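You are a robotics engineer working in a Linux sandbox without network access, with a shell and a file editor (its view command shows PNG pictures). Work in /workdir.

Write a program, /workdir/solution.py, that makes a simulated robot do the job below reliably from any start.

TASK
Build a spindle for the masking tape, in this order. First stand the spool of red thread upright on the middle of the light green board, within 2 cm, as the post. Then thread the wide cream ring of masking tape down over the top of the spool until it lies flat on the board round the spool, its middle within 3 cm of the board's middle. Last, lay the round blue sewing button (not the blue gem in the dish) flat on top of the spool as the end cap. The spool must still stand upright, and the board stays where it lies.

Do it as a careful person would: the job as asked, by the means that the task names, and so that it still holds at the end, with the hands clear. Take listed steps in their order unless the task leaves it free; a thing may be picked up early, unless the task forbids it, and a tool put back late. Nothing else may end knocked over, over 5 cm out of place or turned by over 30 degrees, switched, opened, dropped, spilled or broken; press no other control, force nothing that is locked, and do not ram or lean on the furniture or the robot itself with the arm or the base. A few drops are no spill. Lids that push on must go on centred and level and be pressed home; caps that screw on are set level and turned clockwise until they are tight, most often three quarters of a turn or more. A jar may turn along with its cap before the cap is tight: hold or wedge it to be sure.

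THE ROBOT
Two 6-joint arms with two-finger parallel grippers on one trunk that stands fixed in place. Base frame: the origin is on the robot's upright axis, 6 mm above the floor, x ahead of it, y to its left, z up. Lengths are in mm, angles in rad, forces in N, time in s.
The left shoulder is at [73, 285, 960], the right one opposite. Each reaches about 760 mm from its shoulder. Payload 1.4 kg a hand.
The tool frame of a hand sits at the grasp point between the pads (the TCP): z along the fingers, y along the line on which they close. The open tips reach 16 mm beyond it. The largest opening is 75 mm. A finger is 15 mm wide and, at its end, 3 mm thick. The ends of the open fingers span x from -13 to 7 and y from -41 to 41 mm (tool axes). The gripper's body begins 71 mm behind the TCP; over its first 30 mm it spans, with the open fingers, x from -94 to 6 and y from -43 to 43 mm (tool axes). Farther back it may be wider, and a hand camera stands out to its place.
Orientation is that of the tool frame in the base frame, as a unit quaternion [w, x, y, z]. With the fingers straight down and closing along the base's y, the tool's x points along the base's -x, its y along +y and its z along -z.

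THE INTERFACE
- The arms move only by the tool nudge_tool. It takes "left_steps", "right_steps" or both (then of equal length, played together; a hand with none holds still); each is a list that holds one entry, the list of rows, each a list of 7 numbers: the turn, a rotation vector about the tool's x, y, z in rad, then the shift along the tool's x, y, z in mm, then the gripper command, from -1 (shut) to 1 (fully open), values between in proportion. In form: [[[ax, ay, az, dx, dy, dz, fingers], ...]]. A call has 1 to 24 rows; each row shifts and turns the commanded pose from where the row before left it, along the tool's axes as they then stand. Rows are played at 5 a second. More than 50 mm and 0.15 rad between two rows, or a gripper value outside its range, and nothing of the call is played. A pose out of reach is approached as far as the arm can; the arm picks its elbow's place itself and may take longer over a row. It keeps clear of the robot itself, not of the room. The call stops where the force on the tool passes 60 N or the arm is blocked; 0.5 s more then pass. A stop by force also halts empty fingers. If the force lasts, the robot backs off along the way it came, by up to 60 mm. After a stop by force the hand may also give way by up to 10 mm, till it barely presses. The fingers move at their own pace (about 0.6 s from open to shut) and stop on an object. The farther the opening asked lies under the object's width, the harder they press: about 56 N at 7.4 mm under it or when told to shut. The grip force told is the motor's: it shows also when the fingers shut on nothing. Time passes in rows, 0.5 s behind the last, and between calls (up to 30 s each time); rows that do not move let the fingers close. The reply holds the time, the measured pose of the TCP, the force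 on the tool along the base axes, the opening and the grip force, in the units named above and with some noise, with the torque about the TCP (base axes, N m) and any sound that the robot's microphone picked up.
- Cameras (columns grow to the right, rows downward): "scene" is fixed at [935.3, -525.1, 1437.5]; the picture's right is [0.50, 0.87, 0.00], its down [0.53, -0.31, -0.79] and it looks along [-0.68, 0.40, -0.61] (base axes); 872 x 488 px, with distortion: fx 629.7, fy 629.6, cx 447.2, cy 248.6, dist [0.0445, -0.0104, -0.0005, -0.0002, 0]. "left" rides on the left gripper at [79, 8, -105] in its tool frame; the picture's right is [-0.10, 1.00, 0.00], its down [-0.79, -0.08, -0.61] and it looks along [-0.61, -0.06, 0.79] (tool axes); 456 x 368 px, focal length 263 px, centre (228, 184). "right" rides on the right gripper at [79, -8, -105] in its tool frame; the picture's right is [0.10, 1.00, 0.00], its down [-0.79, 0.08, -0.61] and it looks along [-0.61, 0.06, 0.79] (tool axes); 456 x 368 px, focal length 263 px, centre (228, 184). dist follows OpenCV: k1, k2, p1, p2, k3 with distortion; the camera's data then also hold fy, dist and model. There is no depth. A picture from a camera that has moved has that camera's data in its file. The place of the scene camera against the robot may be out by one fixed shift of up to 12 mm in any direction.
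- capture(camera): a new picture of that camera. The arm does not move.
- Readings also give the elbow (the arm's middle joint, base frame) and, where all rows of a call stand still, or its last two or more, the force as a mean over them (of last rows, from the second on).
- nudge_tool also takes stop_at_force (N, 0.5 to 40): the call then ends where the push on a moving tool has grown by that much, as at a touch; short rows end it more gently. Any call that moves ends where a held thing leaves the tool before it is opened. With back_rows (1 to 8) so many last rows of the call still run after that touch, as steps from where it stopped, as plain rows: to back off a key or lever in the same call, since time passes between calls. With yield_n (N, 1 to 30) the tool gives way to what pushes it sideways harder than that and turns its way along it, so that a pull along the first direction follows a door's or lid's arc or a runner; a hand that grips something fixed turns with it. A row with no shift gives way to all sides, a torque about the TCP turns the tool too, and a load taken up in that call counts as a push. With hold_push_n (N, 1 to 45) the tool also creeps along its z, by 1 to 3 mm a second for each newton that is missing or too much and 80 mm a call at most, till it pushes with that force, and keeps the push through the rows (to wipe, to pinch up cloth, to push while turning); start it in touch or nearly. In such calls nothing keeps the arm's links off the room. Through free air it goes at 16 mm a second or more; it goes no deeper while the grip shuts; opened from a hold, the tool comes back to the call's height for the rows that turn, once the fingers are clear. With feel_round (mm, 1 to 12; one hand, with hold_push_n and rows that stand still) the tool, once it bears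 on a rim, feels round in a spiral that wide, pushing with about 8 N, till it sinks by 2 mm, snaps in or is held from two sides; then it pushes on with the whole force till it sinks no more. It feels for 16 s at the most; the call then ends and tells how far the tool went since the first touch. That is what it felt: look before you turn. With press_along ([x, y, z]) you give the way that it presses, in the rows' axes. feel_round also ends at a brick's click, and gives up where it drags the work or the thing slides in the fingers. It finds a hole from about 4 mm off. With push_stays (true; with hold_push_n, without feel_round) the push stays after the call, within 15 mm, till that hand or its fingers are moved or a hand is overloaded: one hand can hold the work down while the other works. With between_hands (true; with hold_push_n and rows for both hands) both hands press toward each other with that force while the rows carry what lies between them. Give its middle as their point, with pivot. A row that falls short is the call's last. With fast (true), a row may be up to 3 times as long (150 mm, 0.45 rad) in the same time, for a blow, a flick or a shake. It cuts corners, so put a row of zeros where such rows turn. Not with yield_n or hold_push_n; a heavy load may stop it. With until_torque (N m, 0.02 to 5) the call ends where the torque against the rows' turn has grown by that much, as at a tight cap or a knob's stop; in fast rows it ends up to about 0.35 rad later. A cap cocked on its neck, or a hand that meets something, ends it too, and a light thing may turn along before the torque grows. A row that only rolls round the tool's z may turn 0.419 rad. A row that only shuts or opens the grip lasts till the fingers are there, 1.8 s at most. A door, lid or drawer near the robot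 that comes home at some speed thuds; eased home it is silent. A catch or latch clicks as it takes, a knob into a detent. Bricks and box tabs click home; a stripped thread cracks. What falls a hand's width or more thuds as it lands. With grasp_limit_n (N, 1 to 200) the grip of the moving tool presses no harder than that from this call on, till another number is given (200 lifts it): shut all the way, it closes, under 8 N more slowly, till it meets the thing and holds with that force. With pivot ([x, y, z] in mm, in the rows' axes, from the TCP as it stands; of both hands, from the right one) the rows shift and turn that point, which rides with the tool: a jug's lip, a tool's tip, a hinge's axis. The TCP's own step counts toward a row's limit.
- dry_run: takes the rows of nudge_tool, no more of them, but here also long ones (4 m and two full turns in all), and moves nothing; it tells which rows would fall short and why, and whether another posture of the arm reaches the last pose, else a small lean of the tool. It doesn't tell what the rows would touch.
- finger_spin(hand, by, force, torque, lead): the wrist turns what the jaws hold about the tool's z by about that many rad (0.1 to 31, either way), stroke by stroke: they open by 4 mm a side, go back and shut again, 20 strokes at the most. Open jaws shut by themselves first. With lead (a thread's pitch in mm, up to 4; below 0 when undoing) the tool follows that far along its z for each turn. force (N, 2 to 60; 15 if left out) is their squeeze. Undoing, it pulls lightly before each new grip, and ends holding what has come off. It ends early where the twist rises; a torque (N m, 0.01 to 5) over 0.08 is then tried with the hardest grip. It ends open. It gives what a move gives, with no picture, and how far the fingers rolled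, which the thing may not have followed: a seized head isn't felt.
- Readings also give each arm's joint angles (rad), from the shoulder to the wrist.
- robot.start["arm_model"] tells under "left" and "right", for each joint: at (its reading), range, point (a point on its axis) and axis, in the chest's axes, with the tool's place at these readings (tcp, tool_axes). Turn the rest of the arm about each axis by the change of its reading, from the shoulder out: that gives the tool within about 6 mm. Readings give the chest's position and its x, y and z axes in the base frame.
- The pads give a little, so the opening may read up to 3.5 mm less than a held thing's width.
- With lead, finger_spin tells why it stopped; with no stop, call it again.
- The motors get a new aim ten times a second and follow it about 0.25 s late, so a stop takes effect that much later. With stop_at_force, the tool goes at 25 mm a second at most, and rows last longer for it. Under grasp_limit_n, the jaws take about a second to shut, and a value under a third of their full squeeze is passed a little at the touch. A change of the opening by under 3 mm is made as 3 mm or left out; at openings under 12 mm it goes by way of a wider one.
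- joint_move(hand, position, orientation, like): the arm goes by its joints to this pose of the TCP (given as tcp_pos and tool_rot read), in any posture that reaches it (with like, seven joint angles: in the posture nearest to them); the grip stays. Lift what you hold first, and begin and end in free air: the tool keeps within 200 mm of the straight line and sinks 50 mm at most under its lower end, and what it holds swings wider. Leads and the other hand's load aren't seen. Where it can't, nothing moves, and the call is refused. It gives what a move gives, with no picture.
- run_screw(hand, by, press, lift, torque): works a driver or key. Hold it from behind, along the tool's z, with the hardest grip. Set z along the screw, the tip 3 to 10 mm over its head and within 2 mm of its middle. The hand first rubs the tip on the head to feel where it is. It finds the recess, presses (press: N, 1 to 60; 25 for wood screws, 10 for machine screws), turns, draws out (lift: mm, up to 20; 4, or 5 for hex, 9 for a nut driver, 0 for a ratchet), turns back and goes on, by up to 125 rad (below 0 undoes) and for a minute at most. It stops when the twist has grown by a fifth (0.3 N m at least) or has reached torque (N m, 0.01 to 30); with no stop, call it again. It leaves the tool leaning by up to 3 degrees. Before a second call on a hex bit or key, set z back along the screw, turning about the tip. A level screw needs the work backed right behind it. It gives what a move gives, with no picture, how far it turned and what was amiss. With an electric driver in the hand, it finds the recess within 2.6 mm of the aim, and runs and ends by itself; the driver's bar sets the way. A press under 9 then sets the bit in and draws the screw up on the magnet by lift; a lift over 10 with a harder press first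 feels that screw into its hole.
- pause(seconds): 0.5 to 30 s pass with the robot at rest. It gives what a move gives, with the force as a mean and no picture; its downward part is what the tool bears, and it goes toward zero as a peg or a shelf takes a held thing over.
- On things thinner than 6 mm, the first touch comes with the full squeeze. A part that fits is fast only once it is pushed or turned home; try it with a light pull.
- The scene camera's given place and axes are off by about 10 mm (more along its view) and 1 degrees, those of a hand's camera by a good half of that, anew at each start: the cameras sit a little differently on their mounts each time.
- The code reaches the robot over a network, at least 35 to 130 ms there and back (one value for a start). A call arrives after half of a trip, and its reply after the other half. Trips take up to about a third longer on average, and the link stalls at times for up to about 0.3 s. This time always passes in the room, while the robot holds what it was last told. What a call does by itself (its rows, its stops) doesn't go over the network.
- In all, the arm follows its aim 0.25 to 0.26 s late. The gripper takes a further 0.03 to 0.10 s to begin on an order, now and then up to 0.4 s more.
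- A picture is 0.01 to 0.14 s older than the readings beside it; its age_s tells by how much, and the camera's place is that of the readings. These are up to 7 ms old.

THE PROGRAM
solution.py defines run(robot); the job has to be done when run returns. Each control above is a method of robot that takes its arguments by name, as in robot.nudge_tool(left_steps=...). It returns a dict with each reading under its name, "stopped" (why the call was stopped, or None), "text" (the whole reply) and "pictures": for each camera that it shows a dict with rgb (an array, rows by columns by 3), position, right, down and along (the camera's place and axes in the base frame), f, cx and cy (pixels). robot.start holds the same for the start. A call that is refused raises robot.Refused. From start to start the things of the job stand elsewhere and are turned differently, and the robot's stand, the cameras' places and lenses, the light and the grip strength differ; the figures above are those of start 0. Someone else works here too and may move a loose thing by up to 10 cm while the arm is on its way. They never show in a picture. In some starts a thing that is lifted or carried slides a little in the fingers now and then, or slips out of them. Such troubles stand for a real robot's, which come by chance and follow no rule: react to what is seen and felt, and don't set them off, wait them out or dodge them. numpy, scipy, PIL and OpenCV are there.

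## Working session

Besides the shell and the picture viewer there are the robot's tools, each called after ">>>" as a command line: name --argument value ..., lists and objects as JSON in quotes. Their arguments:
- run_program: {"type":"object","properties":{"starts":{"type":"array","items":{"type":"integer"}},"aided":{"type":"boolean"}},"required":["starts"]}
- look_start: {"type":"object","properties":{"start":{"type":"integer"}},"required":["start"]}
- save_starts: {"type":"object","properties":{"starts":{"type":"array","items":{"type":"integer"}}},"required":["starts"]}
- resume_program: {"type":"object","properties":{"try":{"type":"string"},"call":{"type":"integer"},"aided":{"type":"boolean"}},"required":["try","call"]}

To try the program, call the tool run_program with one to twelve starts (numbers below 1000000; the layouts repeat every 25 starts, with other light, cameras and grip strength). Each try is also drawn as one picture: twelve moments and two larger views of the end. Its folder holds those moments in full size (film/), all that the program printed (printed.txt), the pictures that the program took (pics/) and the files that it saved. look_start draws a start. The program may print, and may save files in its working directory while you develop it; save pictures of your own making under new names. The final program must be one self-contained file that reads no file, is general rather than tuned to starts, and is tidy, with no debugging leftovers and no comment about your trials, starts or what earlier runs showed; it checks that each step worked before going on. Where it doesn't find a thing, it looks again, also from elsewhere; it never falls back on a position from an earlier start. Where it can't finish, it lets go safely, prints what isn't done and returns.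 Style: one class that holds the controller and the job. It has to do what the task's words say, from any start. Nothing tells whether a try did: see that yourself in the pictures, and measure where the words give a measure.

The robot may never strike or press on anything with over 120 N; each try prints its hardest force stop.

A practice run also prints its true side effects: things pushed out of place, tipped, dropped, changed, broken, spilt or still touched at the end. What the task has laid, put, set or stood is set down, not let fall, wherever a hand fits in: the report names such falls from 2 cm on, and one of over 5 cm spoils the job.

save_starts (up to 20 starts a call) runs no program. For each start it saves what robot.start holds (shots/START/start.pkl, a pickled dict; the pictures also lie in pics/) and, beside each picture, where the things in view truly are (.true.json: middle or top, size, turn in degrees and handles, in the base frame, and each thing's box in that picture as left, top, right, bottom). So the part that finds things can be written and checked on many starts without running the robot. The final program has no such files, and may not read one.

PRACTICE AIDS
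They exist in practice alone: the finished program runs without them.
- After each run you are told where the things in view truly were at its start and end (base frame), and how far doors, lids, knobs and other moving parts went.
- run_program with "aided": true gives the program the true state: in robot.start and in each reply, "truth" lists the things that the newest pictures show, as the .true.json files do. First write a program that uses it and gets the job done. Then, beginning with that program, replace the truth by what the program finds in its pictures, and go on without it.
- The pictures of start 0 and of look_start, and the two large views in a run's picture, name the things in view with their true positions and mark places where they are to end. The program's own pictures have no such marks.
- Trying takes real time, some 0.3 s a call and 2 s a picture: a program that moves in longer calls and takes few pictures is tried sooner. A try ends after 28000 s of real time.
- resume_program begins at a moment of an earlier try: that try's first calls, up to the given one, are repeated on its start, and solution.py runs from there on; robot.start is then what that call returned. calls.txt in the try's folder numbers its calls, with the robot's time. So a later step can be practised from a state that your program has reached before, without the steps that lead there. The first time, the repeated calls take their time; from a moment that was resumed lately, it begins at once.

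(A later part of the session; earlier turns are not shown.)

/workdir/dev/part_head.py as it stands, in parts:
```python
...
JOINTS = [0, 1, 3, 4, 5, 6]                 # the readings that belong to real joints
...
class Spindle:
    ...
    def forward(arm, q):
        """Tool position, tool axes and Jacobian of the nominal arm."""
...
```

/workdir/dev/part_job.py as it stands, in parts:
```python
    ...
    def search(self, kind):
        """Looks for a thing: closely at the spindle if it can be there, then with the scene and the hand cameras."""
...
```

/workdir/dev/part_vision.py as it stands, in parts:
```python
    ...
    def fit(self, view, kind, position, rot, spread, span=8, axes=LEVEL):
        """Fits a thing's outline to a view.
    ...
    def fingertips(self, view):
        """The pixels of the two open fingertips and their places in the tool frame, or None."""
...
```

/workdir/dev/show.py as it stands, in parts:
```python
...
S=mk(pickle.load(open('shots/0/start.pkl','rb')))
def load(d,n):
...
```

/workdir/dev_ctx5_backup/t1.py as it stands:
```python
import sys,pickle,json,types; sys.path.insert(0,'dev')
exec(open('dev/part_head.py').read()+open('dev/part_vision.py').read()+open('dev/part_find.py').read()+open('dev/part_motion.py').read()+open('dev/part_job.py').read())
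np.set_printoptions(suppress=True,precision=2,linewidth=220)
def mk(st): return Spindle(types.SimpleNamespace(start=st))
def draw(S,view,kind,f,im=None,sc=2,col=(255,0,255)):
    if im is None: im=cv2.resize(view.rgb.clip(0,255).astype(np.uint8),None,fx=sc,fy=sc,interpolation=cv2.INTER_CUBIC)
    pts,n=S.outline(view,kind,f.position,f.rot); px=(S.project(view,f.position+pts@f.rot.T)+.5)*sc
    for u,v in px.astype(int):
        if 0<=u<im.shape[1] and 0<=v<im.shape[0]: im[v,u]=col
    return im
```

```bash
cd /workdir && cat dev/part_motion.py; cat dev/debug.py
```

```text
    # ------------------------------------------------------------------ motion

    def width(self, arm):
        return self.reading[arm.name + "_grip_width"]

    def send(self, arm, rows, **options):
        """Plays rows of steps. Raises InterruptedError if the arm is stopped or loses what it holds."""
        for first in range(0, len(rows), 24):
            steps = [[[*map(float, row), float(arm.fingers)] for row in rows[first:first + 24]]]
            try:
                self.reading = self.robot.nudge_tool(**{arm.name + "_steps": steps}, **options)
            except self.robot.Refused as refusal:
                arm.command = self.joints(arm)
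                raise InterruptedError(f"a move of the {arm.name} arm was refused") from refusal
            stopped, short = self.reading["stopped"], "out of reach" in self.reading["text"]
            if short:
                self.relax(arm)
            if stopped or short:
                arm.command = self.joints(arm)
            if arm.held and self.width(arm) < WIDTH[arm.held.kind] - 7:
                kind, arm.held = arm.held.kind, None
                self.fallen.add(kind)
                raise InterruptedError(f"the {kind} slipped out of the fingers")
            if stopped or short and np.any(rows):
                raise InterruptedError(f"the {arm.name} arm was stopped: {stopped or 'out of reach'}")

    def relax(self, arm):
        """Makes the pose that the arm has got to its command."""
        position, orientation, angles = (list(self.reading[f"{arm.name}_{key}"])
                                         for key in ("tcp_pos", "tool_rot", "joint angles"))
        with suppress(self.robot.Refused):
            self.reading = self.robot.joint_move(hand=arm.name, position=position, orientation=orientation, like=angles)

    def command(self, arm, aims):
        """Takes the arm's command through these joint angles."""
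        position, rot, _ = self.forward(arm, arm.command)
        rows = []
        for q in aims:
            arm.command = np.clip(q, arm.low - 0.03, arm.high + 0.02)
            aim, axes, _ = self.forward(arm, arm.command)
            shift, spin = aim - position, turn_vector(rot.T @ axes)
            count = int(max(np.linalg.norm(shift) / 48, np.linalg.norm(spin) / 0.14)) + 1
            rows += [np.r_[spin, shift @ rot @ turn(spin * k / count)] / count for k in range(count)]
            position, rot = aim, axes
        self.send(arm, rows + [np.zeros(6)])

    def nudge(self, arm, shift, spin=(0, 0, 0)):
        """Changes the command by a small shift and turn along the base axes."""
        jacobian = self.actual(arm, self.joints(arm))[2]
        self.command(arm, [arm.command + np.clip(np.linalg.solve(jacobian, np.r_[shift, spin]), -0.08, 0.08)])

    def follow(self, arm, poses):
        """Takes the real tool through poses. Each joint is aimed ahead by the lag it has shown so far."""
        path = [self.joints(arm)]
        for position, rot in poses:
            path.append(self.inverse(arm, position, rot, path[-1])[0])
        lag, aims = arm.command - path[0], []
        for q, step in zip(path[1:], np.diff(path, axis=0)):
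            lag = lag + np.clip(np.where(step > 0, *arm.lags) - lag, -abs(step), abs(step))
            aims.append(q + lag)
        self.command(arm, aims)
        if len(poses) >= 5:
            run, lag = path[-1] - path[-5], np.clip(arm.command - self.joints(arm), -0.03, 0.03)
            arm.lags += 0.4 * (lag - arm.lags) * [run > 0.02, run < -0.02]

    def way_to(self, arm, position, rot, pace):
        """Poses from the tool's to the given one, round the arm's own axis, at most pace apart."""
        start, start_rot = self.tool(arm)
        base, first, last = arm.points[0], self.bearing(arm, start), self.bearing(arm, position)
        back = turn(UP * (first - last))
        shift, spin = base + back @ (position - base) - start, turn_vector(start_rot.T @ back @ rot)
        length = np.linalg.norm(shift) + abs(last - first) * apart(start, base) + 200 * np.linalg.norm(spin)
        poses = []
        for share in np.linspace(0, 1, int(length / pace) + 2)[1:]:
            swing = turn(UP * share * (last - first))
            poses.append((base + swing @ (start + share * shift - base), swing @ start_rot @ turn(share * spin)))
        return poses

    def settle(self, arm, position, rot, tolerance):
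        """Corrects the command until the tool rests within tolerance of the pose.

        Raises InterruptedError if the tool stays far off, before the soft arm presses hard.
        """
        pushed = np.zeros(3)
            tcp, axes = self.tool(arm)
            miss = np.linalg.norm(position - tcp)
            if miss < tolerance * (1 + tried / 15):
                return
            if np.linalg.norm(pushed) > 30:
                break
            shift = (position - tcp) * np.clip(0.7 * miss, 1.3, 4) / miss
            self.nudge(arm, shift, 0.3 * turn_vector(rot @ axes.T))
            pushed += shift
        if np.linalg.norm(position - self.tool(arm)[0]) > tolerance + 5:
            raise InterruptedError(f"something holds the {arm.name} hand back")

    def move(self, arm, position, rot, tolerance=None, pace=8.0):
        """A short, slow, direct move."""
        self.follow(arm, self.way_to(arm, position, rot, pace))
        if tolerance:
            self.settle(arm, position, rot, tolerance)

    def headroom(self, arm, position, rot, opening, margin=12.0, ignore=None):
        """How far the fingers, the camera and what is held stay above the known things on the table."""
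        fingers = [[x, side * (opening / 2 + thickness), z] for side in (-1, 1)
                   for x, thickness, z in ((6, 2, 16), (-4, 2, 16), (7, 8, -10), (7, 14, -35))]
        points = np.r_[position + np.array(fingers) @ rot.T, [position + rot @ CAMERA - CAMERA_RADIUS * UP]]
        if arm.held:
            rim = arm.held.position + circles(RADIUS[arm.held.kind], 0) @ arm.held.rot.T
            points = np.r_[points, position + rim @ rot.T]
        room = np.inf
        for kind in RADIUS.keys() & self.things.keys() - {ignore}:
            thing = self.things[kind]
            over = np.hypot(*(points - thing.position)[:, :2].T) < RADIUS[kind] + margin
            room = min([room, *(points[over, 2] - thing.position[2] - HEIGHT[kind])])
        return room

    def travel(self, arm, position, rot, clearance=30.0, pace=30.0):
        """A longer move, which rises over the known things on its way."""
        poses = self.way_to(arm, position, rot, pace / 3)
        rises = np.array([max(0.0, clearance - self.headroom(arm, *pose, self.width(arm))) for pose in poses])
        steps = np.arange(len(poses))
        rises = np.max(rises - abs(steps[:, None] - steps) * pace / 4, 1) * ramp(steps[-1] - steps, 0, 3)
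        start, start_rot = self.tool(arm)
        lift = [(start + rise * UP, start_rot) for rise in np.arange(rises[0], 3, -pace / 2)[::-1]]
        self.follow(arm, lift + [(p + rise * UP, r) for (p, r), rise in zip(poses, rises)][::-3][::-1])

    def lower(self, arm, height, patience=2):
        """Takes the tool down until it is held up, near this height, and takes the strain out of the arm there.

        A touch bends the wrist or stalls the tool. Friction alone can stall it too, so a stall well above that
        height has to last for patience nudges to count.
        """
        position, rot = self.tool(arm)
        self.move(arm, np.r_[position[:2], min(height, position[2]) - 1], rot, pace=4)
        heights = [self.tool(arm)[0][2]]
        while heights[-1] > height - 12 and len(heights) < 14:
            bent = (arm.command - self.joints(arm) - arm.lags[0])[WRIST] > 0.014
            count = 2 if heights[-1] < height + 1.5 else patience
            if bent or len(heights) > count and heights[-1 - count] - heights[-1] < 1.2:
                return self.command(arm, [self.joints(arm) + arm.lags.mean(0)])
            self.nudge(arm, (position - self.tool(arm)[0]) * [0.5, 0.5, 0] - 3 * UP)
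            heights.append(self.tool(arm)[0][2])
        raise InterruptedError("nothing was there to touch")

    def set_opening(self, arm, opening):
        arm.fingers = 2 * opening / FULL_OPENING - 1
        self.send(arm, np.zeros((2, 6)))

    def grip(self, arm, force):
        arm.fingers = -1.0
        self.send(arm, np.zeros((7, 6)), grasp_limit_n=force)
        return self.width(arm)

    def rise(self, arm, height):
        """Draws the tool up and back to this height over the table, if it is lower."""
        position, rot = self.tool(arm)
        lack = self.table + height - position[2]
        if lack > 5:
            self.move(arm, position + lack * (UP - rot[:, 2] * [1, 1, 0] / 2), rot, pace=15)

    def park(self, arm, outward=0.0):
        """Draws the arm back, out of the other's way and clear of the things."""
        bearing = outward * np.sign(arm.points[0][1])
        position = arm.points[0] + arm.errors[9:12] + turn(UP * bearing) @ [240.0, 0.0, 55.0]
        if np.linalg.norm(self.tool(arm)[0] - position) > 30:
            self.rise(arm, 110)
            self.travel(arm, position, self.attitude(arm, position, 0.05), pace=40)

    def make_room_for(self, arm):
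        self.park(next(other for other in self.arms if other is not arm))

    def view_from(self, arm, target, distance, twist=0.0, lean=0.0):
        """Brings the hand's camera to a distance from target, as steeply as it can plus lean, and looks."""
        def pose(pitch):
            rot = self.attitude(arm, target, min(pitch, PITCHES[-1]), twist)
            position = target - rot @ (arm.lens + distance * BEST_VIEW)
            return np.r_[position[:2], max(position[2], self.table + 90)], rot

        self.make_room_for(arm)
        self.rise(arm, 90)
        steepest = next((pitch for pitch in PITCHES if self.reaches(arm, *pose(pitch))), PITCHES[-1])
        self.travel(arm, *pose(steepest + lean), pace=40)
        return self.look(arm)



# ======== development wrapper
import pickle as _pk, functools as _ft, time as _time
_LOG=open('trace.txt','w'); _CALLS=open('moves.txt','w'); _D=[0]; _N=[0]; _TR=[None]; _VIEWS=[]
_NAME={'spool':'thread spool','board':'small green backdrop board','tape':'masking tape','button':'button'}
def _fmt(v):
    if isinstance(v,SimpleNamespace):
        if hasattr(v,'axes'): return v.name
        if hasattr(v,'focal'): return 'view%s'%getattr(v,'n','')
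        return '<%s tilt %.1f%s>'%(_fmt(v.position),np.degrees(np.arccos(min(1,v.rot[2,2]))),' s%.2f/%.2f'%(v.score,v.share) if hasattr(v,'score') else '')
    if isinstance(v,np.ndarray):
        if v.shape==(3,3): return 'R(p%.1f)'%np.degrees(np.arccos(min(1,abs(v[2,2]))))
        return '['+' '.join('%.1f'%x if abs(v).max()>3 else '%.3f'%x for x in v.ravel()[:18])+']'
    if isinstance(v,(tuple,list)): return '('+', '.join(_fmt(x) for x in v[:6])+')'
    if isinstance(v,float): return '%.2f'%v
    if isinstance(v,dict): return '{}'
    return str(v)
def _say(*a): print('  '*_D[0]+' '.join(map(str,a)),file=_LOG,flush=True)
class _Robot:
    def __init__(s,r): s.r=r; s.start=r.start; s.Refused=r.Refused; _TR[0]=r.start.get('truth')
    def __getattr__(s,n):
        def f(**k):
            _N[0]+=1; r=getattr(s.r,n)(**k)
            if r.get('truth') is not None: _TR[0]=r['truth']
            if n=='nudge_tool':
                h='left' if 'left_steps' in k else 'right'
                print(_N[0],'t%.1f'%r['t'],h,len(k[h+'_steps'][0]),'g%.2f'%k[h+'_steps'][0][-1][-1],r[h+'_tcp_pos'],'w',r[h+'_grip_width'],'ff',r[h+'_finger_force'],'F',r[h+'_force'],file=_CALLS,flush=True)
            if r.get('stopped') or 'reach' in r['text'] or 'sound' in r['text']:
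                _say('!!',_N[0],r.get('stopped'),[l for l in r['text'].split('\n') if not l.startswith(('left_','right_','chest','t:','truth'))])
            return r
        return f
def _wrap(name):
    f=getattr(Spindle,name)
    @_ft.wraps(f)
    def g(self,*a,**k):
        big=name in _BIG; n0=_N[0]
        head='%s(%s)'%(name,', '.join([_fmt(x) for x in a]+['%s=%s'%(x,_fmt(y)) for x,y in k.items()]))
        if big: _say('#%d t%.0f'%(n0,self.reading['t']),head)
        _D[0]+=1
        try: r=f(self,*a,**k)
        except Exception as e:
            if not hasattr(e,'said'): e.said=1; _say('XX #%d'%_N[0],name,repr(e))
            raise
        finally: _D[0]-=1
        x=''
        if name in('move','settle','travel','go_through'):
            x='calls %d err %s'%(_N[0]-n0,_fmt(self.tool(a[0])[0]-a[1])) if name!='go_through' else ''
        if name=='lower': x='calls %d at %s F %s lag %s'%(_N[0]-n0,_fmt(self.tool(a[0])[0]),self.reading[a[0].name+'_force'],_fmt(a[0].command-self.joints(a[0])))
        if name=='look':
            r.n=_N[0]; head='look'
            if _TR[0]:
                b=[t for t in self.robot.start['truth'] if t['name']==_NAME['board']][0]
                off=(self.things['board'].position if 'board' in self.things else 0)-(np.array(b['centre'])-[0,0,2]) if not hasattr(self,'_off') else self._off
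                if 'board' in self.things: self._off=off
                x=' '.join('%s%s t%s'%(k,_fmt(np.array(t['centre'])+off-UP*HEIGHT[k]/2),t['tilt']) for k in RADIUS for t in _TR[0] if t['name']==_NAME[k])
            _VIEWS.append(dict(n=r.n,arm=r.arm and r.arm.name,eye=r.eye.copy(),joints=r.arm and r.joints,errors=r.arm and r.arm.errors.copy(),rot=r.rot,table=self.table,things=dict(self.things),white=dict(self.white),tool=r.arm and self.tool(r.arm),held=r.arm and r.arm.held and SimpleNamespace(**vars(r.arm.held))))
        if name=='check_held' and a[0].held:
            p,R=self.tool(a[0]); h=a[0].held; x='tool %s world %s w %.1f'%(_fmt(h.position),_fmt(SimpleNamespace(position=p+R@h.position,rot=R@h.rot)),self.reading[a[0].name+'_grip_width'])
        if name=='solve_errors': head=name; r_='%s misfit %.1f n %d tips %d'%(np.round(np.r_[np.degrees(r[0][:9]),r[0][9:15]],1).tolist(),r[1],len(a[1]),len(a[2]))
        else: r_=_fmt(r)
        if name=='fit':
            _VIEWS[-1].setdefault('fits',[]).append((a[1],r))
            if a[1] in RADIUS and a[4][3]==0 and (not r or r.score>.6 or r.score<.35): return r
            head='fit '+a[1]
        if big and r is None or name=='settle' and _D[0]>3 or name=='let_go': return r
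        _say('=' if big else '#%d'%_N[0],name if big else head,'->',r_,x)
        return r
    setattr(Spindle,name,g)
_BIG=('take_stock','survey','work_on','pick','place','calibrate','inspect','search','locate','stand_spool','thread_tape','lay_button','put_aside','free_hands','stand_up')
for _n in _BIG+('plan','look','fit','sight','move','settle','travel','lower','grip','check_held','solve_errors','let_go','true_up'):
    if hasattr(Spindle,_n): _wrap(_n)
def run(robot):
    t0=_time.time()
    try:
        if 'HACK' in globals(): HACK(_Robot(robot))
        else: Spindle(_Robot(robot)).run()
    finally:
        _pk.dump(_VIEWS,open('views.pkl','wb')); print('calls',_N[0],'real %.0f'%(_time.time()-t0))
```

```bash
cd /workdir && cut -c1-220 runs/029_start3003/trace.txt | head -70; echo; for d in runs/02[6-9]_start*; do echo -n "$d: "; grep -a 'solve_errors' $d/trace.txt | sed 's/.*misfit \([0-9.]*\) n.*/\1/' | tr '\n' ' '; echo; done
```

```text
#0 t0 take_stock()
  #0 t0 free_hands()
  #0 t0 survey()
    #1 look -> view1 spool[87.0 -256.0 0.5] t0 tape[-31.0 -329.0 0.5] t0 button[-65.0 261.0 0.3] t0
    #1 fit board -> <[571.6 38.6 789.0] tilt 0.3 s0.99/0.99> 
    #1 sight(view1, button) -> <[505.5 300.5 789.0] tilt 0.0 s1.00/1.00> 
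    #1 sight(view1, spool) -> <[659.1 -217.4 789.0] tilt 0.0 s0.79/0.79> 
    #1 sight(view1, tape) -> <[541.5 -291.5 791.2] tilt 0.0 s0.98/0.97> 
#1 t0 work_on(spool)
  #1 plan(spool, [659.1 -217.4 789.0], [571.6 38.6 793.0]) -> (right, 0.66, -1.00) 
  #1 t0 calibrate(right)
    #1 t0 survey()
      #2 look -> view2 spool[658.6 -217.4 789.5] t0 tape[540.6 -290.4 789.5] t0 button[506.6 299.6 789.3] t0
      #2 fit board -> <[571.6 38.5 789.1] tilt 0.3 s0.99/0.99> 
    #4 travel(left, [300.0 300.2 974.1], R(p2.9), pace=40) -> None calls 1 err [0.332 1.032 1.422]
    #5 travel(right, [434.8 -41.4 987.4], R(p23.7), pace=40) -> None calls 1 err [-1.295 0.931 -2.069]
    #6 look -> view6 spool[658.6 -217.4 789.5] t0 tape[540.6 -290.4 789.5] t0 button[506.6 299.6 789.3] t0
    #6 fit board -> <[590.9 43.0 796.2] tilt 2.8 s1.00/0.92> 
    #6 solve_errors -> [0.5, -0.0, 0.1, 2.6, -0.3, -2.5, -0.0, 0.0, 0.0, 3.5, -0.1, 5.4, 1.9, -0.2, 1.1] misfit 0.4 n 1 tips 1 
    #7 travel(right, [515.6 -48.7 942.3], R(p22.0), pace=40) -> None calls 1 err [2.242 -0.116 -0.298]
    #8 look -> view8 spool[658.6 -217.4 789.5] t0 tape[540.6 -290.4 789.5] t0 button[506.6 299.6 789.3] t0
    #8 fit board -> <[572.1 40.5 788.1] tilt 0.5 s0.99/0.54> 
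    #8 solve_errors -> [0.1, 0.0, -0.1, 2.5, -0.1, -2.7, -0.0, -0.1, -0.0, -0.3, 2.2, 5.3, 1.0, -0.9, 0.7] misfit 1.4 n 2 tips 2 
    #9 travel(right, [399.9 24.2 932.6], R(p36.3), pace=40) -> None calls 1 err [-1.062 -1.365 -1.338]
    #10 look -> view10 spool[658.6 -217.4 789.5] t0 tape[540.6 -290.4 789.5] t0 button[506.6 299.6 789.3] t0
    #10 fit board -> <[572.7 39.9 791.5] tilt 0.4 s1.00/0.96> 
    #10 solve_errors -> [0.3, -0.9, -0.1, 2.0, -0.4, -2.6, 0.8, 1.0, 0.6, 1.7, 0.4, 6.7, 0.8, -0.2, 0.4] misfit 1.7 n 3 tips 3 
    #11 travel(right, [448.2 -32.6 891.2], R(p42.9), pace=40) -> None calls 1 err [-0.237 -1.320 0.650]
    #12 look -> view12 spool[658.6 -217.4 789.5] t0 tape[540.6 -290.4 789.5] t0 button[506.6 299.6 789.3] t0
    #12 fit board -> <[571.7 37.2 786.6] tilt 0.5 s0.99/0.79> 
    #12 solve_errors -> [0.2, -1.7, 0.9, 1.9, -0.6, -2.9, 1.4, -0.1, -0.0, 1.0, 1.3, 6.6, 0.5, 0.5, 0.2] misfit 3.8 n 4 tips 4 
    #13 travel(right, [515.5 11.9 899.7], R(p22.0), pace=40) -> None calls 1 err [-1.971 -1.367 -0.273]
    #14 look -> view14 spool[658.6 -217.4 789.5] t0 tape[540.6 -290.4 789.5] t0 button[506.6 299.6 789.3] t0
    #14 fit board -> <[579.6 43.0 797.8] tilt 1.0 s0.98/0.47> 
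    #14 solve_errors -> [0.9, -4.2, -0.8, 2.3, -1.1, -2.9, 5.4, 0.2, -0.3, 0.8, -7.0, 9.1, 0.8, 3.3, -0.0] misfit 27.8 n 5 tips 5 
  #14 t17 inspect(right, ())
#14 t17 work_on(spool)
  #14 plan(spool, [659.1 -217.4 789.0], [571.6 38.6 793.0]) -> (right, 0.66, -1.00) 
  #14 t17 pick(right, spool, 0.66, -1.00)
    #16 travel(right, [582.3 -228.0 915.3], R(p38.0), clearance=10, pace=30) -> None calls 1 err [0.309 -2.298 -1.333]
    #17 look -> view17 spool[658.6 -217.4 789.5] t0 tape[540.6 -290.4 789.5] t0 button[506.6 299.6 789.3] t0
    #17 sight(view17, spool, [659.1 -217.4 789.0], 140, touched=False) -> <[659.7 -217.7 785.4] tilt 0.0 s0.88/0.88> 
    #18 travel(right, [625.5 -222.3 856.5], R(p38.0), clearance=10, pace=12) -> None calls 1 err [-2.335 -0.746 -1.199]
    #19 look -> view19 spool[658.6 -217.4 789.5] t0 tape[540.6 -290.4 789.5] t0 button[506.6 299.6 789.3] t0
    #19 sight(view19, spool, [659.7 -217.7 785.4], 140, touched=False) -> <[655.7 -216.2 779.6] tilt 0.0 s0.90/0.90> 
      #20 settle(right, [633.8 -219.2 841.0], R(p38.0), 4) -> None calls 0 err [-0.855 -0.052 0.686]
    #20 move(right, [633.8 -219.2 841.0], R(p38.0), tolerance=4) -> None calls 1 err [-0.855 -0.052 0.686]
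      #22 settle(right, [652.1 -216.7 811.3], R(p38.0), 2.00) -> None calls 1 err [0.322 0.460 0.353]
    #22 move(right, [652.1 -216.7 811.3], R(p38.0), tolerance=2.00) -> None calls 2 err [0.322 0.460 0.353]
    #23 look -> view23 spool[658.6 -217.4 789.5] t0 tape[540.6 -290.4 789.5] t0 button[506.6 299.6 789.3] t0
    #23 sight(view23, spool, [655.7 -216.2 779.6], 140, touched=False) -> <[654.1 -214.6 775.6] tilt 0.0 s0.92/0.92> 
      #27 settle(right, [650.3 -215.1 807.4], R(p38.0), 2.00) -> None calls 3 err [0.294 0.447 0.803]
    #27 move(right, [650.3 -215.1 807.4], R(p38.0), tolerance=2.00) -> None calls 4 err [0.294 0.447 0.803]
    #28 look -> view28 spool[658.6 -217.4 789.5] t0 tape[540.6 -290.4 789.5] t0 button[506.6 299.6 789.3] t0
    #28 sight(view28, spool, [654.1 -214.6 775.6], 140, touched=False) -> <[654.6 -214.1 776.3] tilt 0.0 s0.91/0.91> 
    #29 grip(right, 22.00) -> 26.90 
    #30 move(right, [652.0 -213.7 847.0], R(p38.2)) -> None calls 1 err [-2.3 -0.4 -4.1]
      #31 look -> view31 spool[654.6 -216.4 820.5] t1 tape[540.6 -290.4 789.5] t0 button[506.6 299.6 789.3] t0
      #31 fit spool -> <[653.8 -213.6 808.2] tilt 2.0 s1.00/0.74> 
    #31 check_held(right) -> view31 tool [17.9 -0.1 29.9] world <[653.8 -213.6 808.2] tilt 2.0> w 26.9
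  #31 t39 stand_spool(right)
    #32 travel(right, [568.0 36.2 861.6], R(p38.0), clearance=16, pace=18) -> None calls 1 err [-0.121 0.611 0.918]
      #33 look -> view33 spool[578.6 38.6 841.5] t1 tape[540.6 -290.4 789.5] t0 button[506.6 299.6 789.3] t0
      #33 fit spool -> <[571.7 39.4 827.8] tilt 1.7 s1.00/0.62> 
    #33 check_held(right) -> view33 tool [17.9 -0.0 30.2] world <[571.7 39.4 827.8] tilt 1.7> w 26.9
      #33 fit board -> <[564.9 39.0 774.1] tilt 1.4 s0.94/0.33> 
    #33 true_up(view33) -> False 
    XX #33 stand_spool InterruptedError('the board is not where it was')
#33 t44 take_stock()
  #33 t44 free_hands()

runs/026_start1007: 11.6 6.3 6.5 6.6 5.6 2.1 8.9 8.1 15.9 60.3 
runs/026_start1008: 5.3 6.4 8.9 8.7 8.6 
runs/026_start1033: 6.7 4.1 4.3 8.9 11.5 
runs/026_start1053: 5.3 3.2 4.4 4.2 4.3 4.4 7.6 11.0 9.9 10.5 
runs/026_start1062: 5.3 6.4 5.0 6.8 11.2 4.4 3.7 7.5 8.1 7.6 
runs/026_start1075: 1.0 0.9 3.8 6.1 5.8 1.3 3.1 7.4 6.4 6.7 
runs/026_start1081: 2.9 2.1 3.1 5.7 6.2 5.8 4.3 3.6 3.5 3.3 
runs/026_start1087: 1.6 1.2 4.1 4.8 11.0 6.0 6.7 9.8 10.7 9.9 
runs/026_start500013: 9.1 5.7 4.9 4.3 3.9 0.8 0.6 1.0 2.8 4.2 
runs/026_start500034: 1.6 5.9 14.0 17.3 39.0 2.4 3.3 3.7 4.6 4.6 
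runs/026_start500086: 0.4 4.2 4.2 6.5 5.6 1.9 2.6 4.0 9.2 9.8 
runs/026_start500089: 1.9 2.2 2.9 3.3 5.4 2.7 3.2 4.2 4.6 4.5 
runs/027_start2002: 19.6 13.1 9.5 10.2 8.9 2.4 2.5 3.3 4.4 6.7 
runs/027_start2003: 3.8 3.4 6.6 6.9 7.1 3.9 5.0 6.2 5.3 7.2 
runs/027_start2004: 6.7 9.4 11.1 12.2 12.6 2.0 2.4 2.2 3.2 3.5 
runs/027_start2006: 1.6 25.8 1.3 1.9 2.2 3.5 2.0 3.9 3.6 5.5 
runs/027_start2007: 1.3 4.6 5.2 5.9 5.4 2.5 6.1 5.0 4.3 20.5 
runs/027_start2008: 4.5 9.2 10.5 13.4 20.5 
runs/027_start2009: 1.7 1.1 6.7 12.9 15.0 5.0 3.2 4.4 4.5 4.8 
runs/027_start2014: 6.6 12.6 10.8 9.0 7.7 6.9 7.6 6.6 7.3 6.3 
runs/027_start2031: 4.1 2.4 2.8 2.9 2.6 1.1 4.0 6.4 5.1 6.4 
runs/027_start2033: 5.0 3.9 3.1 7.6 8.2 
runs/027_start2034: 1.6 2.0 3.9 3.5 6.2 4.9 2.8 3.9 3.8 5.2 
runs/027_start2039: 0.9 1.9 1.7 3.0 3.2 5.7 3.2 3.8 5.3 4.5 
runs/028_start2000: 3.4 4.0 5.8 9.0 8.5 3.4 3.7 6.0 5.8 8.3 
runs/028_start2001: 4.1 5.1 5.5 13.9 16.0 5.3 8.3 9.1 8.0 7.1 
runs/028_start2004: 6.7 9.5 12.7 14.2 14.7 2.1 2.6 2.7 2.5 2.3 
runs/028_start2005: 5.1 7.5 7.3 7.2 8.3 9.4 9.0 7.7 6.5 11.9 
runs/028_start2010: 9.8 5.4 4.0 3.7 16.0 2.0 2.7 3.0 4.3 3.6 
runs/028_start2011: 0.8 2.7 3.4 7.8 11.1 4.2 2.6 4.8 9.3 12.4 
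runs/028_start2012: 2.6 2.1 2.2 2.3 17.7 3.0 2.6 3.1 4.3 5.2 
runs/028_start2013: 1.9 2.4 2.8 5.0 4.8 3.8 2.2 1.7 2.5 3.3 
runs/028_start2029: 1.1 3.8 6.9 13.3 13.7 3.4 4.1 3.4 4.4 4.8 
runs/028_start2056: 1.6 16.0 4.2 8.4 7.4 2.8 4.6 4.8 6.7 7.0 
runs/028_start2058: 1.2 2.1 3.2 3.8 31.7 
runs/028_start2059: 0.8 2.4 3.8 4.6 5.0 5.5 2.8 2.9 2.7 2.2 
runs/029_start3000: 3.6 2.4 6.2 7.3 6.8 3.2 3.3 6.1 5.0 4.9 
runs/029_start3001: 1.2 2.3 3.5 5.5 8.4 3.7 3.4 4.0 3.4 4.4 
runs/029_start3002: 8.6 5.7 4.9 5.1 6.4 1.7 5.2 4.5 5.8 6.7 
runs/029_start3003: 0.4 1.4 1.7 3.8 27.8 2.5 1.2 1.8 1.8 2.1 
runs/029_start3004: 5.1 6.9 9.9 17.8 19.6 0.8 2.4 3.5 3.7 3.2 
runs/029_start3006: 2.3 1.7 4.5 5.5 7.6 2.9 2.7 3.8 3.5 4.3 
runs/029_start3007: 6.8 4.3 4.0 3.9 4.0 3.2 2.5 2.9 2.9 43.0 
runs/029_start3008: 1.0 1.8 2.5 4.5 9.0 
runs/029_start3009: 4.7 3.0 4.1 5.1 4.3 2.9 2.6 5.2 4.9 5.3 
runs/029_start3010: 1.9 2.5 3.3 5.3 29.2 3.6 4.1 3.5 6.9 9.4 
runs/029_start3012: 2.9 2.2 3.9 4.5 6.2 3.8 2.3 5.3 6.2 5.7 
runs/029_start3014: 10.9 5.6 5.1 5.8 5.4 1.9 1.6 3.4 4.8 5.5 
```

```bash
cd /workdir && cat dev/y6.py; ls runs/029_start3003/pics | head -20; cat dev/show.py
```

```text
# full views + classes
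__n=__name__; __name__="x"; exec(open("/workdir/dev/v2.py").read()); __name__=__n
tiles=[]
for a in sys.argv[1:]:
    d,n,k=a.split(':'); n=int(n); v,view=load('runs/'+d,n); print(a,view.grey,v['white'])
    im=view.rgb.clip(0,255).astype(np.uint8)
    lk=(np.dstack([view.like['robot'],view.like['board'],view.like[k]])*255).astype(np.uint8)
    tiles.append(np.vstack([cv2.resize(x,(456,368)) for x in (im,lk)]))
Image.fromarray(np.hstack(tiles)).save('/tmp/m.png')
000_left.json
000_left.png
000_right.json
000_right.png
000_scene.json
000_scene.png
001_scene.json
001_scene.png
002_scene.json
002_scene.png
007_right.json
007_right.png
009_right.json
009_right.png
012_right.json
012_right.png
014_right.json
014_right.png
016_right.json
016_right.png
# show.py rundir [cols] n n n...   -> /tmp/m.png
exec(open('/workdir/dev/t1.py').read())
import glob
from PIL import Image,ImageDraw
S=mk(pickle.load(open('shots/0/start.pkl','rb')))
def load(d,n):
    V=pickle.load(open(d+'/views.pkl','rb')); F=sorted([f for f in glob.glob(d+'/pics/*.png') if '/000_' not in f],key=lambda f:int(f.split('/')[-1].split('_')[0]))
    later=[v for v in V if v['n']>0]; v=[v for v in V if v['n']==n][-1]
    f=F[[w['n'] for w in later].index(n)] if n else d+'/pics/000_scene.png'
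    pic=json.load(open(f[:-3]+'json')); pic['rgb']=np.array(Image.open(f).convert('RGB'))
    S.white=v['white']; S.table=v['table']; S.things=dict(v['things'])
    S.robot.capture=lambda camera:{'pictures':{camera:pic}}
    view=S.look([a for a in S.arms if a.name==v['arm']][0] if v['arm'] else None); view.eye,view.rot=v['eye'],v['rot']
    return v,view
if __name__=='__main__':
    cols=int(sys.argv[1]); tiles=[]
    for a in sys.argv[2:]:
        if not a.isdigit(): d=a; continue
        v,view=load(d,int(a)); sc=1 if cols>2 else 2
        im=cv2.resize(view.rgb.clip(0,255).astype(np.uint8),None,fx=sc,fy=sc,interpolation=cv2.INTER_CUBIC)
        for k,f in v.get('fits',[]):
            if f and f.score>.4: draw(S,view,k,f,im,sc,(255,0,255) if f.score>.6 else (255,255,0))
        im=Image.fromarray(im); im.thumbnail((456*sc,368*sc)); ImageDraw.Draw(im).text((3,3),d[-12:]+' '+a,fill=(255,255,0)); tiles.append(im)
    w,h=456*sc,368*sc; W=Image.new('RGB',(w*cols,h*((len(tiles)+cols-1)//cols)))
    for i,t in enumerate(tiles): W.paste(t,(w*(i%cols),h*(i//cols)))
    W.save('/tmp/m.png')
```

```bash
cd /workdir && for d in 029_start3003 029_start3007 029_start3010 028_start2058 026_start1007 026_start500034; do echo $d; grep -a -B1 'solve_errors' runs/$d/trace.txt | cut -c1-170 | grep -a -B1 'n [45] '; done
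```

```text
029_start3003
    #12 fit board -> <[571.7 37.2 786.6] tilt 0.5 s0.99/0.79> 
    #12 solve_errors -> [0.2, -1.7, 0.9, 1.9, -0.6, -2.9, 1.4, -0.1, -0.0, 1.0, 1.3, 6.6, 0.5, 0.5, 0.2] misfit 3.8 n 4 tips 4 
--
    #14 fit board -> <[579.6 43.0 797.8] tilt 1.0 s0.98/0.47> 
    #14 solve_errors -> [0.9, -4.2, -0.8, 2.3, -1.1, -2.9, 5.4, 0.2, -0.3, 0.8, -7.0, 9.1, 0.8, 3.3, -0.0] misfit 27.8 n 5 tips 5 
--
    #946 fit board -> <[572.0 37.4 789.0] tilt 0.3 s0.89/0.88> 
    #946 solve_errors -> [-0.2, -2.2, 0.7, 1.7, 0.7, -1.3, 1.7, -0.0, 0.7, -4.2, -1.4, 5.1, 2.9, -0.3, -3.1] misfit 1.8 n 4 tips 4 
--
    #948 fit board -> <[571.6 39.6 787.5] tilt 0.3 s0.94/0.83> 
    #948 solve_errors -> [-0.1, -1.5, 0.4, 1.9, 0.7, -1.1, 1.0, -0.0, 1.2, -4.0, -0.2, 3.8, 2.9, -0.5, -3.1] misfit 2.1 n 5 tips 5 
029_start3007
    #12 fit board -> <[546.1 -47.8 775.0] tilt 0.0 s1.00/0.80> 
    #12 solve_errors -> [0.5, -2.3, -0.2, 2.0, 2.5, -1.6, 2.3, 0.3, 0.2, -4.5, -17.6, -10.7, -7.4, 2.7, 12.8] misfit 3.9 n 4 tips 4 
--
    #14 fit board -> <[546.9 -47.8 774.2] tilt 0.3 s0.98/0.47> 
    #14 solve_errors -> [0.6, -1.6, -0.5, 2.3, 2.6, -1.6, 1.3, 0.3, 0.7, -4.4, -17.8, -12.5, -7.4, 2.5, 12.8] misfit 4.0 n 5 tips 5 
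--
    #82 fit board -> <[546.9 -48.1 777.2] tilt 0.3 s0.87/0.75> 
    #82 solve_errors -> [1.4, -2.1, 1.2, 5.9, -0.3, 4.9, 1.2, -0.3, 0.8, 20.1, -10.4, -13.6, -1.5, 1.9, 9.1] misfit 2.9 n 4 tips 4 
--
    #84 fit board -> <[558.1 -44.8 778.2] tilt 0.2 s0.92/0.60> 
    #84 solve_errors -> [2.7, -0.1, -1.3, 5.9, 0.6, 6.2, 1.3, 0.9, 0.3, 17.4, 0.2, -5.6, -1.0, 2.5, 9.6] misfit 43.0 n 5 tips 5 
029_start3010
    #12 fit board -> <[442.3 33.6 783.8] tilt 0.6 s0.96/0.74> 
    #12 solve_errors -> [-0.8, -1.2, -1.9, -1.4, 0.7, 1.0, 1.4, 0.9, 1.5, -40.0, 0.0, 8.6, 2.2, 2.8, -4.9] misfit 5.3 n 4 tips 4 
--
    #14 fit board -> <[430.4 32.4 786.1] tilt 0.5 s0.98/0.51> 
    #14 solve_errors -> [-2.9, -3.2, 2.0, -2.6, 0.5, -0.4, 1.9, -1.4, 1.3, -43.9, 15.3, 8.4, 1.6, 0.9, -4.9] misfit 29.2 n 5 tips 5 
--
    #102 fit board -> <[441.8 30.7 782.3] tilt 0.7 s0.86/0.63> 
    #102 solve_errors -> [-0.1, -0.1, 0.9, 1.1, -1.2, -2.6, 0.1, -0.0, -0.1, -12.4, -2.0, 16.0, -0.9, 0.2, 8.3] misfit 6.9 n 4 tips 4 
--
    #104 fit board -> <[439.4 34.3 784.8] tilt 0.1 s1.00/0.57> 
    #104 solve_errors -> [0.9, -0.4, 0.3, 1.3, -1.0, -1.7, 0.5, 0.2, 0.8, -9.0, 3.4, 14.7, -0.9, -0.2, 8.2] misfit 9.4 n 5 tips 5 
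028_start2058
    #12 fit board -> <[505.8 5.5 776.9] tilt 0.1 s1.00/0.80> 
    #12 solve_errors -> [-0.3, -0.9, -1.4, 4.2, -0.3, 5.9, 1.2, 0.8, 1.0, 3.1, 9.4, -1.1, 0.2, -3.3, -0.5] misfit 3.8 n 4 tips 4 
--
    #14 fit board -> <[511.5 11.2 783.3] tilt 1.3 s0.99/0.68> 
    #14 solve_errors -> [-0.6, -0.2, -4.3, 3.8, -0.9, 5.3, 3.0, 3.9, -2.6, -3.7, 5.8, 8.2, 0.8, -1.7, -0.6] misfit 31.7 n 5 tips 5 
026_start1007
    #12 fit board -> <[537.6 -12.1 799.8] tilt 0.2 s0.96/0.72> 
    #12 solve_errors -> [1.8, -1.5, 0.0, 2.3, 3.2, -0.8, 1.1, -0.1, 1.3, -11.3, 8.1, 11.0, -11.6, -0.8, 12.3] misfit 6.6 n 4 tips 4 
--
    #14 fit board -> <[533.3 -12.7 798.3] tilt 0.1 s1.00/0.43> 
    #14 solve_errors -> [1.7, -1.4, -0.1, 2.5, 3.2, -0.9, 0.9, -0.1, 1.5, -11.7, 9.4, 9.7, -11.7, -1.0, 12.3] misfit 5.6 n 5 tips 5 
--
    #142 fit board -> <[529.8 -15.8 800.5] tilt 0.6 s0.88/0.73> 
    #142 solve_errors -> [1.1, -1.1, -0.2, 4.9, -0.4, 4.9, 2.1, 0.5, -0.2, -1.8, 25.1, 17.5, -5.0, -2.0, 3.6] misfit 15.9 n 4 tips 4 
--
    #144 fit board -> <[544.8 -8.9 797.1] tilt 0.3 s0.92/0.57> 
    #144 solve_errors -> [2.8, 0.8, -2.3, 5.2, 0.5, 6.4, 1.6, 1.3, 0.1, -1.4, 36.2, 21.9, -4.7, -1.5, 3.8] misfit 60.3 n 5 tips 5 
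026_start500034
    #12 fit board -> <[558.2 13.7 778.0] tilt 1.6 s0.97/0.83> 
    #12 solve_errors -> [1.1, 1.2, -6.0, 5.5, -0.5, -2.4, 2.1, 2.8, 0.3, 1.7, -23.2, 6.2, 5.6, 0.4, 0.6] misfit 17.3 n 4 tips 4 
--
    #14 fit board -> <[551.4 4.3 780.0] tilt 0.6 s0.99/0.46> 
    #14 solve_errors -> [1.1, 3.5, -3.6, 5.2, -0.2, -2.1, -1.5, 0.5, 2.0, 5.2, -20.5, 4.2, 5.4, -1.2, 0.7] misfit 39.0 n 5 tips 5 
--
    #50 fit board -> <[562.4 7.9 786.6] tilt 0.3 s0.96/0.96> 
    #50 solve_errors -> [-0.4, 0.3, -1.0, 1.5, -0.2, 0.7, 0.7, 1.0, 0.3, -4.6, -13.2, 10.9, 2.3, -2.0, 7.3] misfit 4.6 n 4 tips 4 
--
    #52 fit board -> <[559.3 10.1 786.0] tilt 0.1 s0.98/0.65> 
    #52 solve_errors -> [-0.8, 0.8, -1.9, 1.9, -0.2, 0.5, 0.4, 1.4, 0.6, -7.0, -14.8, 9.5, 2.4, -1.7, 7.2] misfit 4.6 n 5 tips 5 
```

```bash
cd /workdir && cat runs/029_start3003/pics/016_right.json; echo; sed -n 1,20p runs/029_start3003/calls.txt | cut -c1-200; cat > dev/w1.py <<'EOF'
__n=__name__; __name__="x"; exec(open("/workdir/dev/show.py").read()); __name__=__n
for d in sorted(glob.glob('runs/'+sys.argv[1]+'_start*')):
    if not os.path.isdir(d): continue
    V=[v for v in pickle.load(open(d+'/views.pkl','rb')) if v['n']>0]
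    F=sorted([f for f in glob.glob(d+'/pics/*.json') if '/000_' not in f and 'true' not in f],key=lambda f:int(f.split('/')[-1].split('_')[0]))
    out={}
    for v,f in zip(V,F):
        if not v['arm']: continue
        arm=[a for a in S.arms if a.name==v['arm']][0]
        p=json.load(open(f)); tcp,rot,_=S.forward(arm,v['joints'])
        out.setdefault(v['arm'],[]).append((np.array(p['position'])-tcp)@rot)
    for k,o in out.items():
        o=np.array(o); e=np.linalg.norm(o-np.median(o,0),axis=1)
        print(d[-12:],k,np.round(e[:6],1),'max',e.max().round(1))
EOF
sed -i '1i import os' dev/w1.py; python3 dev/w1.py '029'
```

```text
{"position": [427.0, -51.9, 959.1], "right": [-0.5771, 0.8163, -0.0239], "down": [0.3694, 0.2871, 0.8838], "along": [0.7284, 0.5013, -0.4672], "f": 262.7, "cx": 228.0, "cy": 184.0, "age_s": 0.043}
1 0.1 s capture
2 0.8 s capture
3 1.8 s nudge_tool
4 4.6 s nudge_tool
5 7.3 s nudge_tool
6 7.4 s capture
7 9.8 s nudge_tool
8 9.9 s capture
9 13.1 s nudge_tool
10 13.1 s capture
11 15.3 s nudge_tool
12 15.3 s capture
13 17.1 s nudge_tool
14 17.2 s capture
15 18.9 s nudge_tool
16 22.1 s nudge_tool
17 22.1 s capture
18 24.4 s nudge_tool
19 24.5 s capture
20 25.9 s nudge_tool
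29_start3000 right [0.4 0.5 0.2 0.2 0.5 0.5] max 0.7
29_start3000 left [0.4 0.6 0.2 0.4 0.1 0.4] max 0.6
29_start3001 right [0.4 0.6 0.6 0.4 0.6 0.3] max 0.8
29_start3001 left [0.4 1.  0.5 0.2 0.4 0.4] max 1.0
29_start3002 right [0.2 0.2 0.3 0.4 0.2 0.4] max 0.7
29_start3002 left [0.4 0.5 0.2 0.2 0.1 0.4] max 0.9
29_start3003 right [0.5 0.2 0.2 0.5 0.7 0.4] max 1.3
29_start3003 left [0.4 0.2 0.3 0.3 0.3 0.1] max 0.6
29_start3004 right [0.3 0.6 0.3 0.2 0.2 0.7] max 0.9
29_start3004 left [0.4 0.  0.6 0.2 0.6 0.1] max 0.6
29_start3006 right [0.5 0.4 0.5 0.7 1.1 0.3] max 1.1
29_start3006 left [0.2 0.2 0.  0.5 0.2 0.2] max 0.7
29_start3007 right [0.6 0.5 0.5 0.4 0.9 0.7] max 0.9
29_start3007 left [0.1 0.7 0.4 0.1 0.5 0.1] max 0.8
29_start3008 right [0.3 0.7 0.4 0.4 0.6 0.6] max 0.9
29_start3009 right [0.6 0.3 0.1 0.7 0.7 0.7] max 0.9
29_start3009 left [0.3 0.4 0.6 0.5 0.5 0.6] max 0.6
29_start3010 right [0.3 0.4 0.5 0.4 0.3 0.4] max 0.8
29_start3010 left [0.3 0.2 0.1 0.4 0.6 0.7] max 0.7
29_start3012 right [0.4 0.3 0.5 0.5 0.3 0. ] max 0.6
29_start3012 left [0.4 0.5 0.3 0.4 0.5 0.2] max 0.6
29_start3014 right [0.3 0.5 0.4 0.4 0.6 0.5] max 0.9
29_start3014 left [0.4 0.3 0.5 0.4 0.7 0.1] max 0.7
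```

```bash
cd /workdir && python3 dev/show.py 3 runs/029_start3003 14 runs/029_start3007 84 runs/029_start3010 14 runs/028_start2058 14 runs/026_start1007 144 runs/026_start500034 14
```

```text
(no output)
```

View /tmp/m.png

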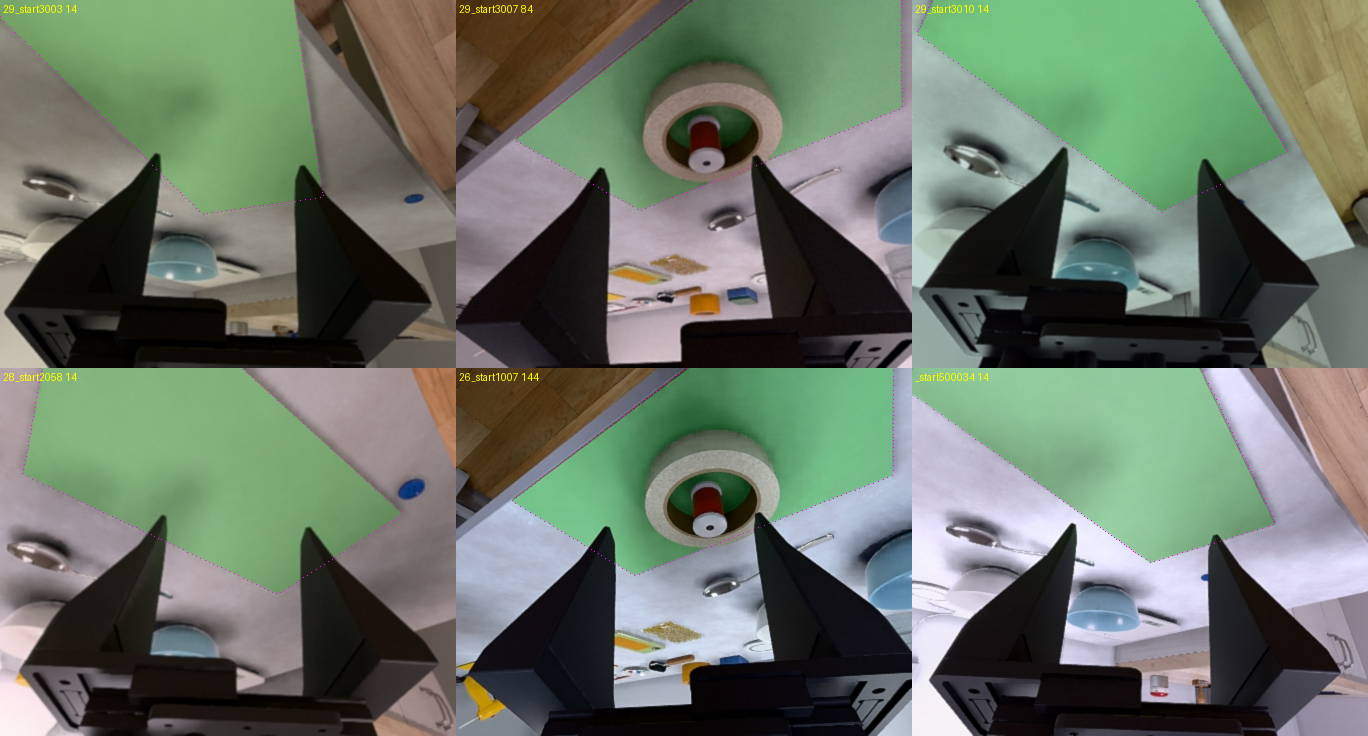

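```bash
cd /workdir && cat dev/t1.py | head -30; nproc; cat > dev/w2.py <<'EOF'
import os,re
__n=__name__; __name__="x"; exec(open("/workdir/dev/show.py").read()); __name__=__n
from multiprocessing import Pool
def one(d):
    try:
        V=[v for v in pickle.load(open(d+'/views.pkl','rb')) if v['n']>0]
    except Exception: return []
    truth={}
    for l in open(d+'/trace.txt',errors='ignore'):
        m=re.search(r'#(\d+) look -> view\d+ (.*)',l)
        if m: truth[int(m[1])]={k:np.array(list(map(float,p.split()))) for k,p in re.findall(r'(\w+)\[([^\]]*)\]',m[2])}
    out=[]
    for name in('right','left'):
        W=[v for v in V if v['arm']==name]
        if len(W)<8: continue
        arm=[a for a in S.arms if a.name==name][0]
        cal=[];tips=[];later=[]
        for i,v in enumerate(W[:40]):
            fits=[(k,f) for k,f in v.get('fits',[]) if f and f.score>.7]
            if not fits: continue
            _,view=load(d,v['n']); view.joints=v['joints']
            light=SimpleNamespace(eye=view.eye,rot=view.rot,joints=v['joints'],focal=view.focal,centre=view.centre,n=v['n'])
            if i<5:
                q=np.zeros(7); q[JOINTS]=v['joints']; S.reading={name+'_joint angles':q,name+'_grip_width':74.9}; arm.errors=v['errors']
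                t=S.fingertips(view)
                if t: tips.append(t)
                cal.append((light,fits[0][1])); board=v['things']['board']
            else:
                for k in {k for k,_ in fits}:
                    f=max([f for kk,f in fits if kk==k],key=lambda f:f.share)
                    if k=='board': later.append((light,k,f.position,v['things']['board'].position))
                    elif not v['held'] and k in truth.get(v['n'],{}):
                        g=S.fit(view,k,f.position,f.rot,np.array([30,30,30,0,0,0]))
                        if g and g.score>.7 and np.linalg.norm(g.position-view.eye)<230 and np.linalg.norm(g.position-truth[v['n']][k])<40: later.append((light,k,g.position,truth[v['n']][k]))
        if len(cal)==5 and tips: out.append(dict(d=d,arm=name,cal=cal,tips=tips,later=later,board=board))
    return out
if __name__=='__main__':
    D=[d for p in ('01[678]','02[6-9]') for d in sorted(glob.glob('runs/'+p+'_start*')) if os.path.isdir(d) and '1087' not in d]
    with Pool(4) as p: R=sum(p.map(one,D),[])
    pickle.dump(R,open('/tmp/cal.pkl','wb')); print(len(R))
EOF
time python3 dev/w2.py
```

```text
import sys,pickle,json,types; sys.path.insert(0,'dev')
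exec(open('dev/part_head.py').read()+open('dev/part_vision.py').read()+open('dev/part_find.py').read()+open('dev/part_motion.py').read()+open('dev/part_job.py').read())
np.set_printoptions(suppress=True,precision=2,linewidth=220)
def mk(st): return Spindle(types.SimpleNamespace(start=st))
def draw(S,view,kind,f,im=None,sc=2,col=(255,0,255)):
    if im is None: im=cv2.resize(view.rgb.clip(0,255).astype(np.uint8),None,fx=sc,fy=sc,interpolation=cv2.INTER_CUBIC)
    pts,n=S.outline(view,kind,f.position,f.rot); px=(S.project(view,f.position+pts@f.rot.T)+.5)*sc
    for u,v in px.astype(int):
        if 0<=u<im.shape[1] and 0<=v<im.shape[0]: im[v,u]=col
    return im
2multiprocessing.pool.RemoteTraceback: 
"""
Traceback (most recent call last):
  File "/workdir/dev/w2.py", line 21, in one
    _,view=load(d,v['n']); view.joints=v['joints']
           ~~~~^^^^^^^^^^
  File "<string>", line 13, in load
  File "<string>", line 214, in look
  File "<string>", line 143, in joints
KeyError: 'left_joint angles'
"""

The above exception was the direct cause of the following exception:

Traceback (most recent call last):
  File "/workdir/dev/w2.py", line 39, in <module>
    with Pool(4) as p: R=sum(p.map(one,D),[])
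                             ~~~~~^^^^^^^
KeyError: 'left_joint angles'

real	0m7.323s
user	0m13.058s
sys	0m0.366s
```

```bash
cd /workdir && sed -i "s/S.reading={name+'_joint angles':q,name+'_grip_width':74.9}/S.reading={**S.reading,name+'_joint angles':q,name+'_grip_width':74.9}/; s/Pool(4)/Pool(2)/" dev/w2.py && time OMP_NUM_THREADS=1 python3 dev/w2.py
```

```text
155
real	0m58.438s
user	1m50.563s
sys	0m2.478s
```

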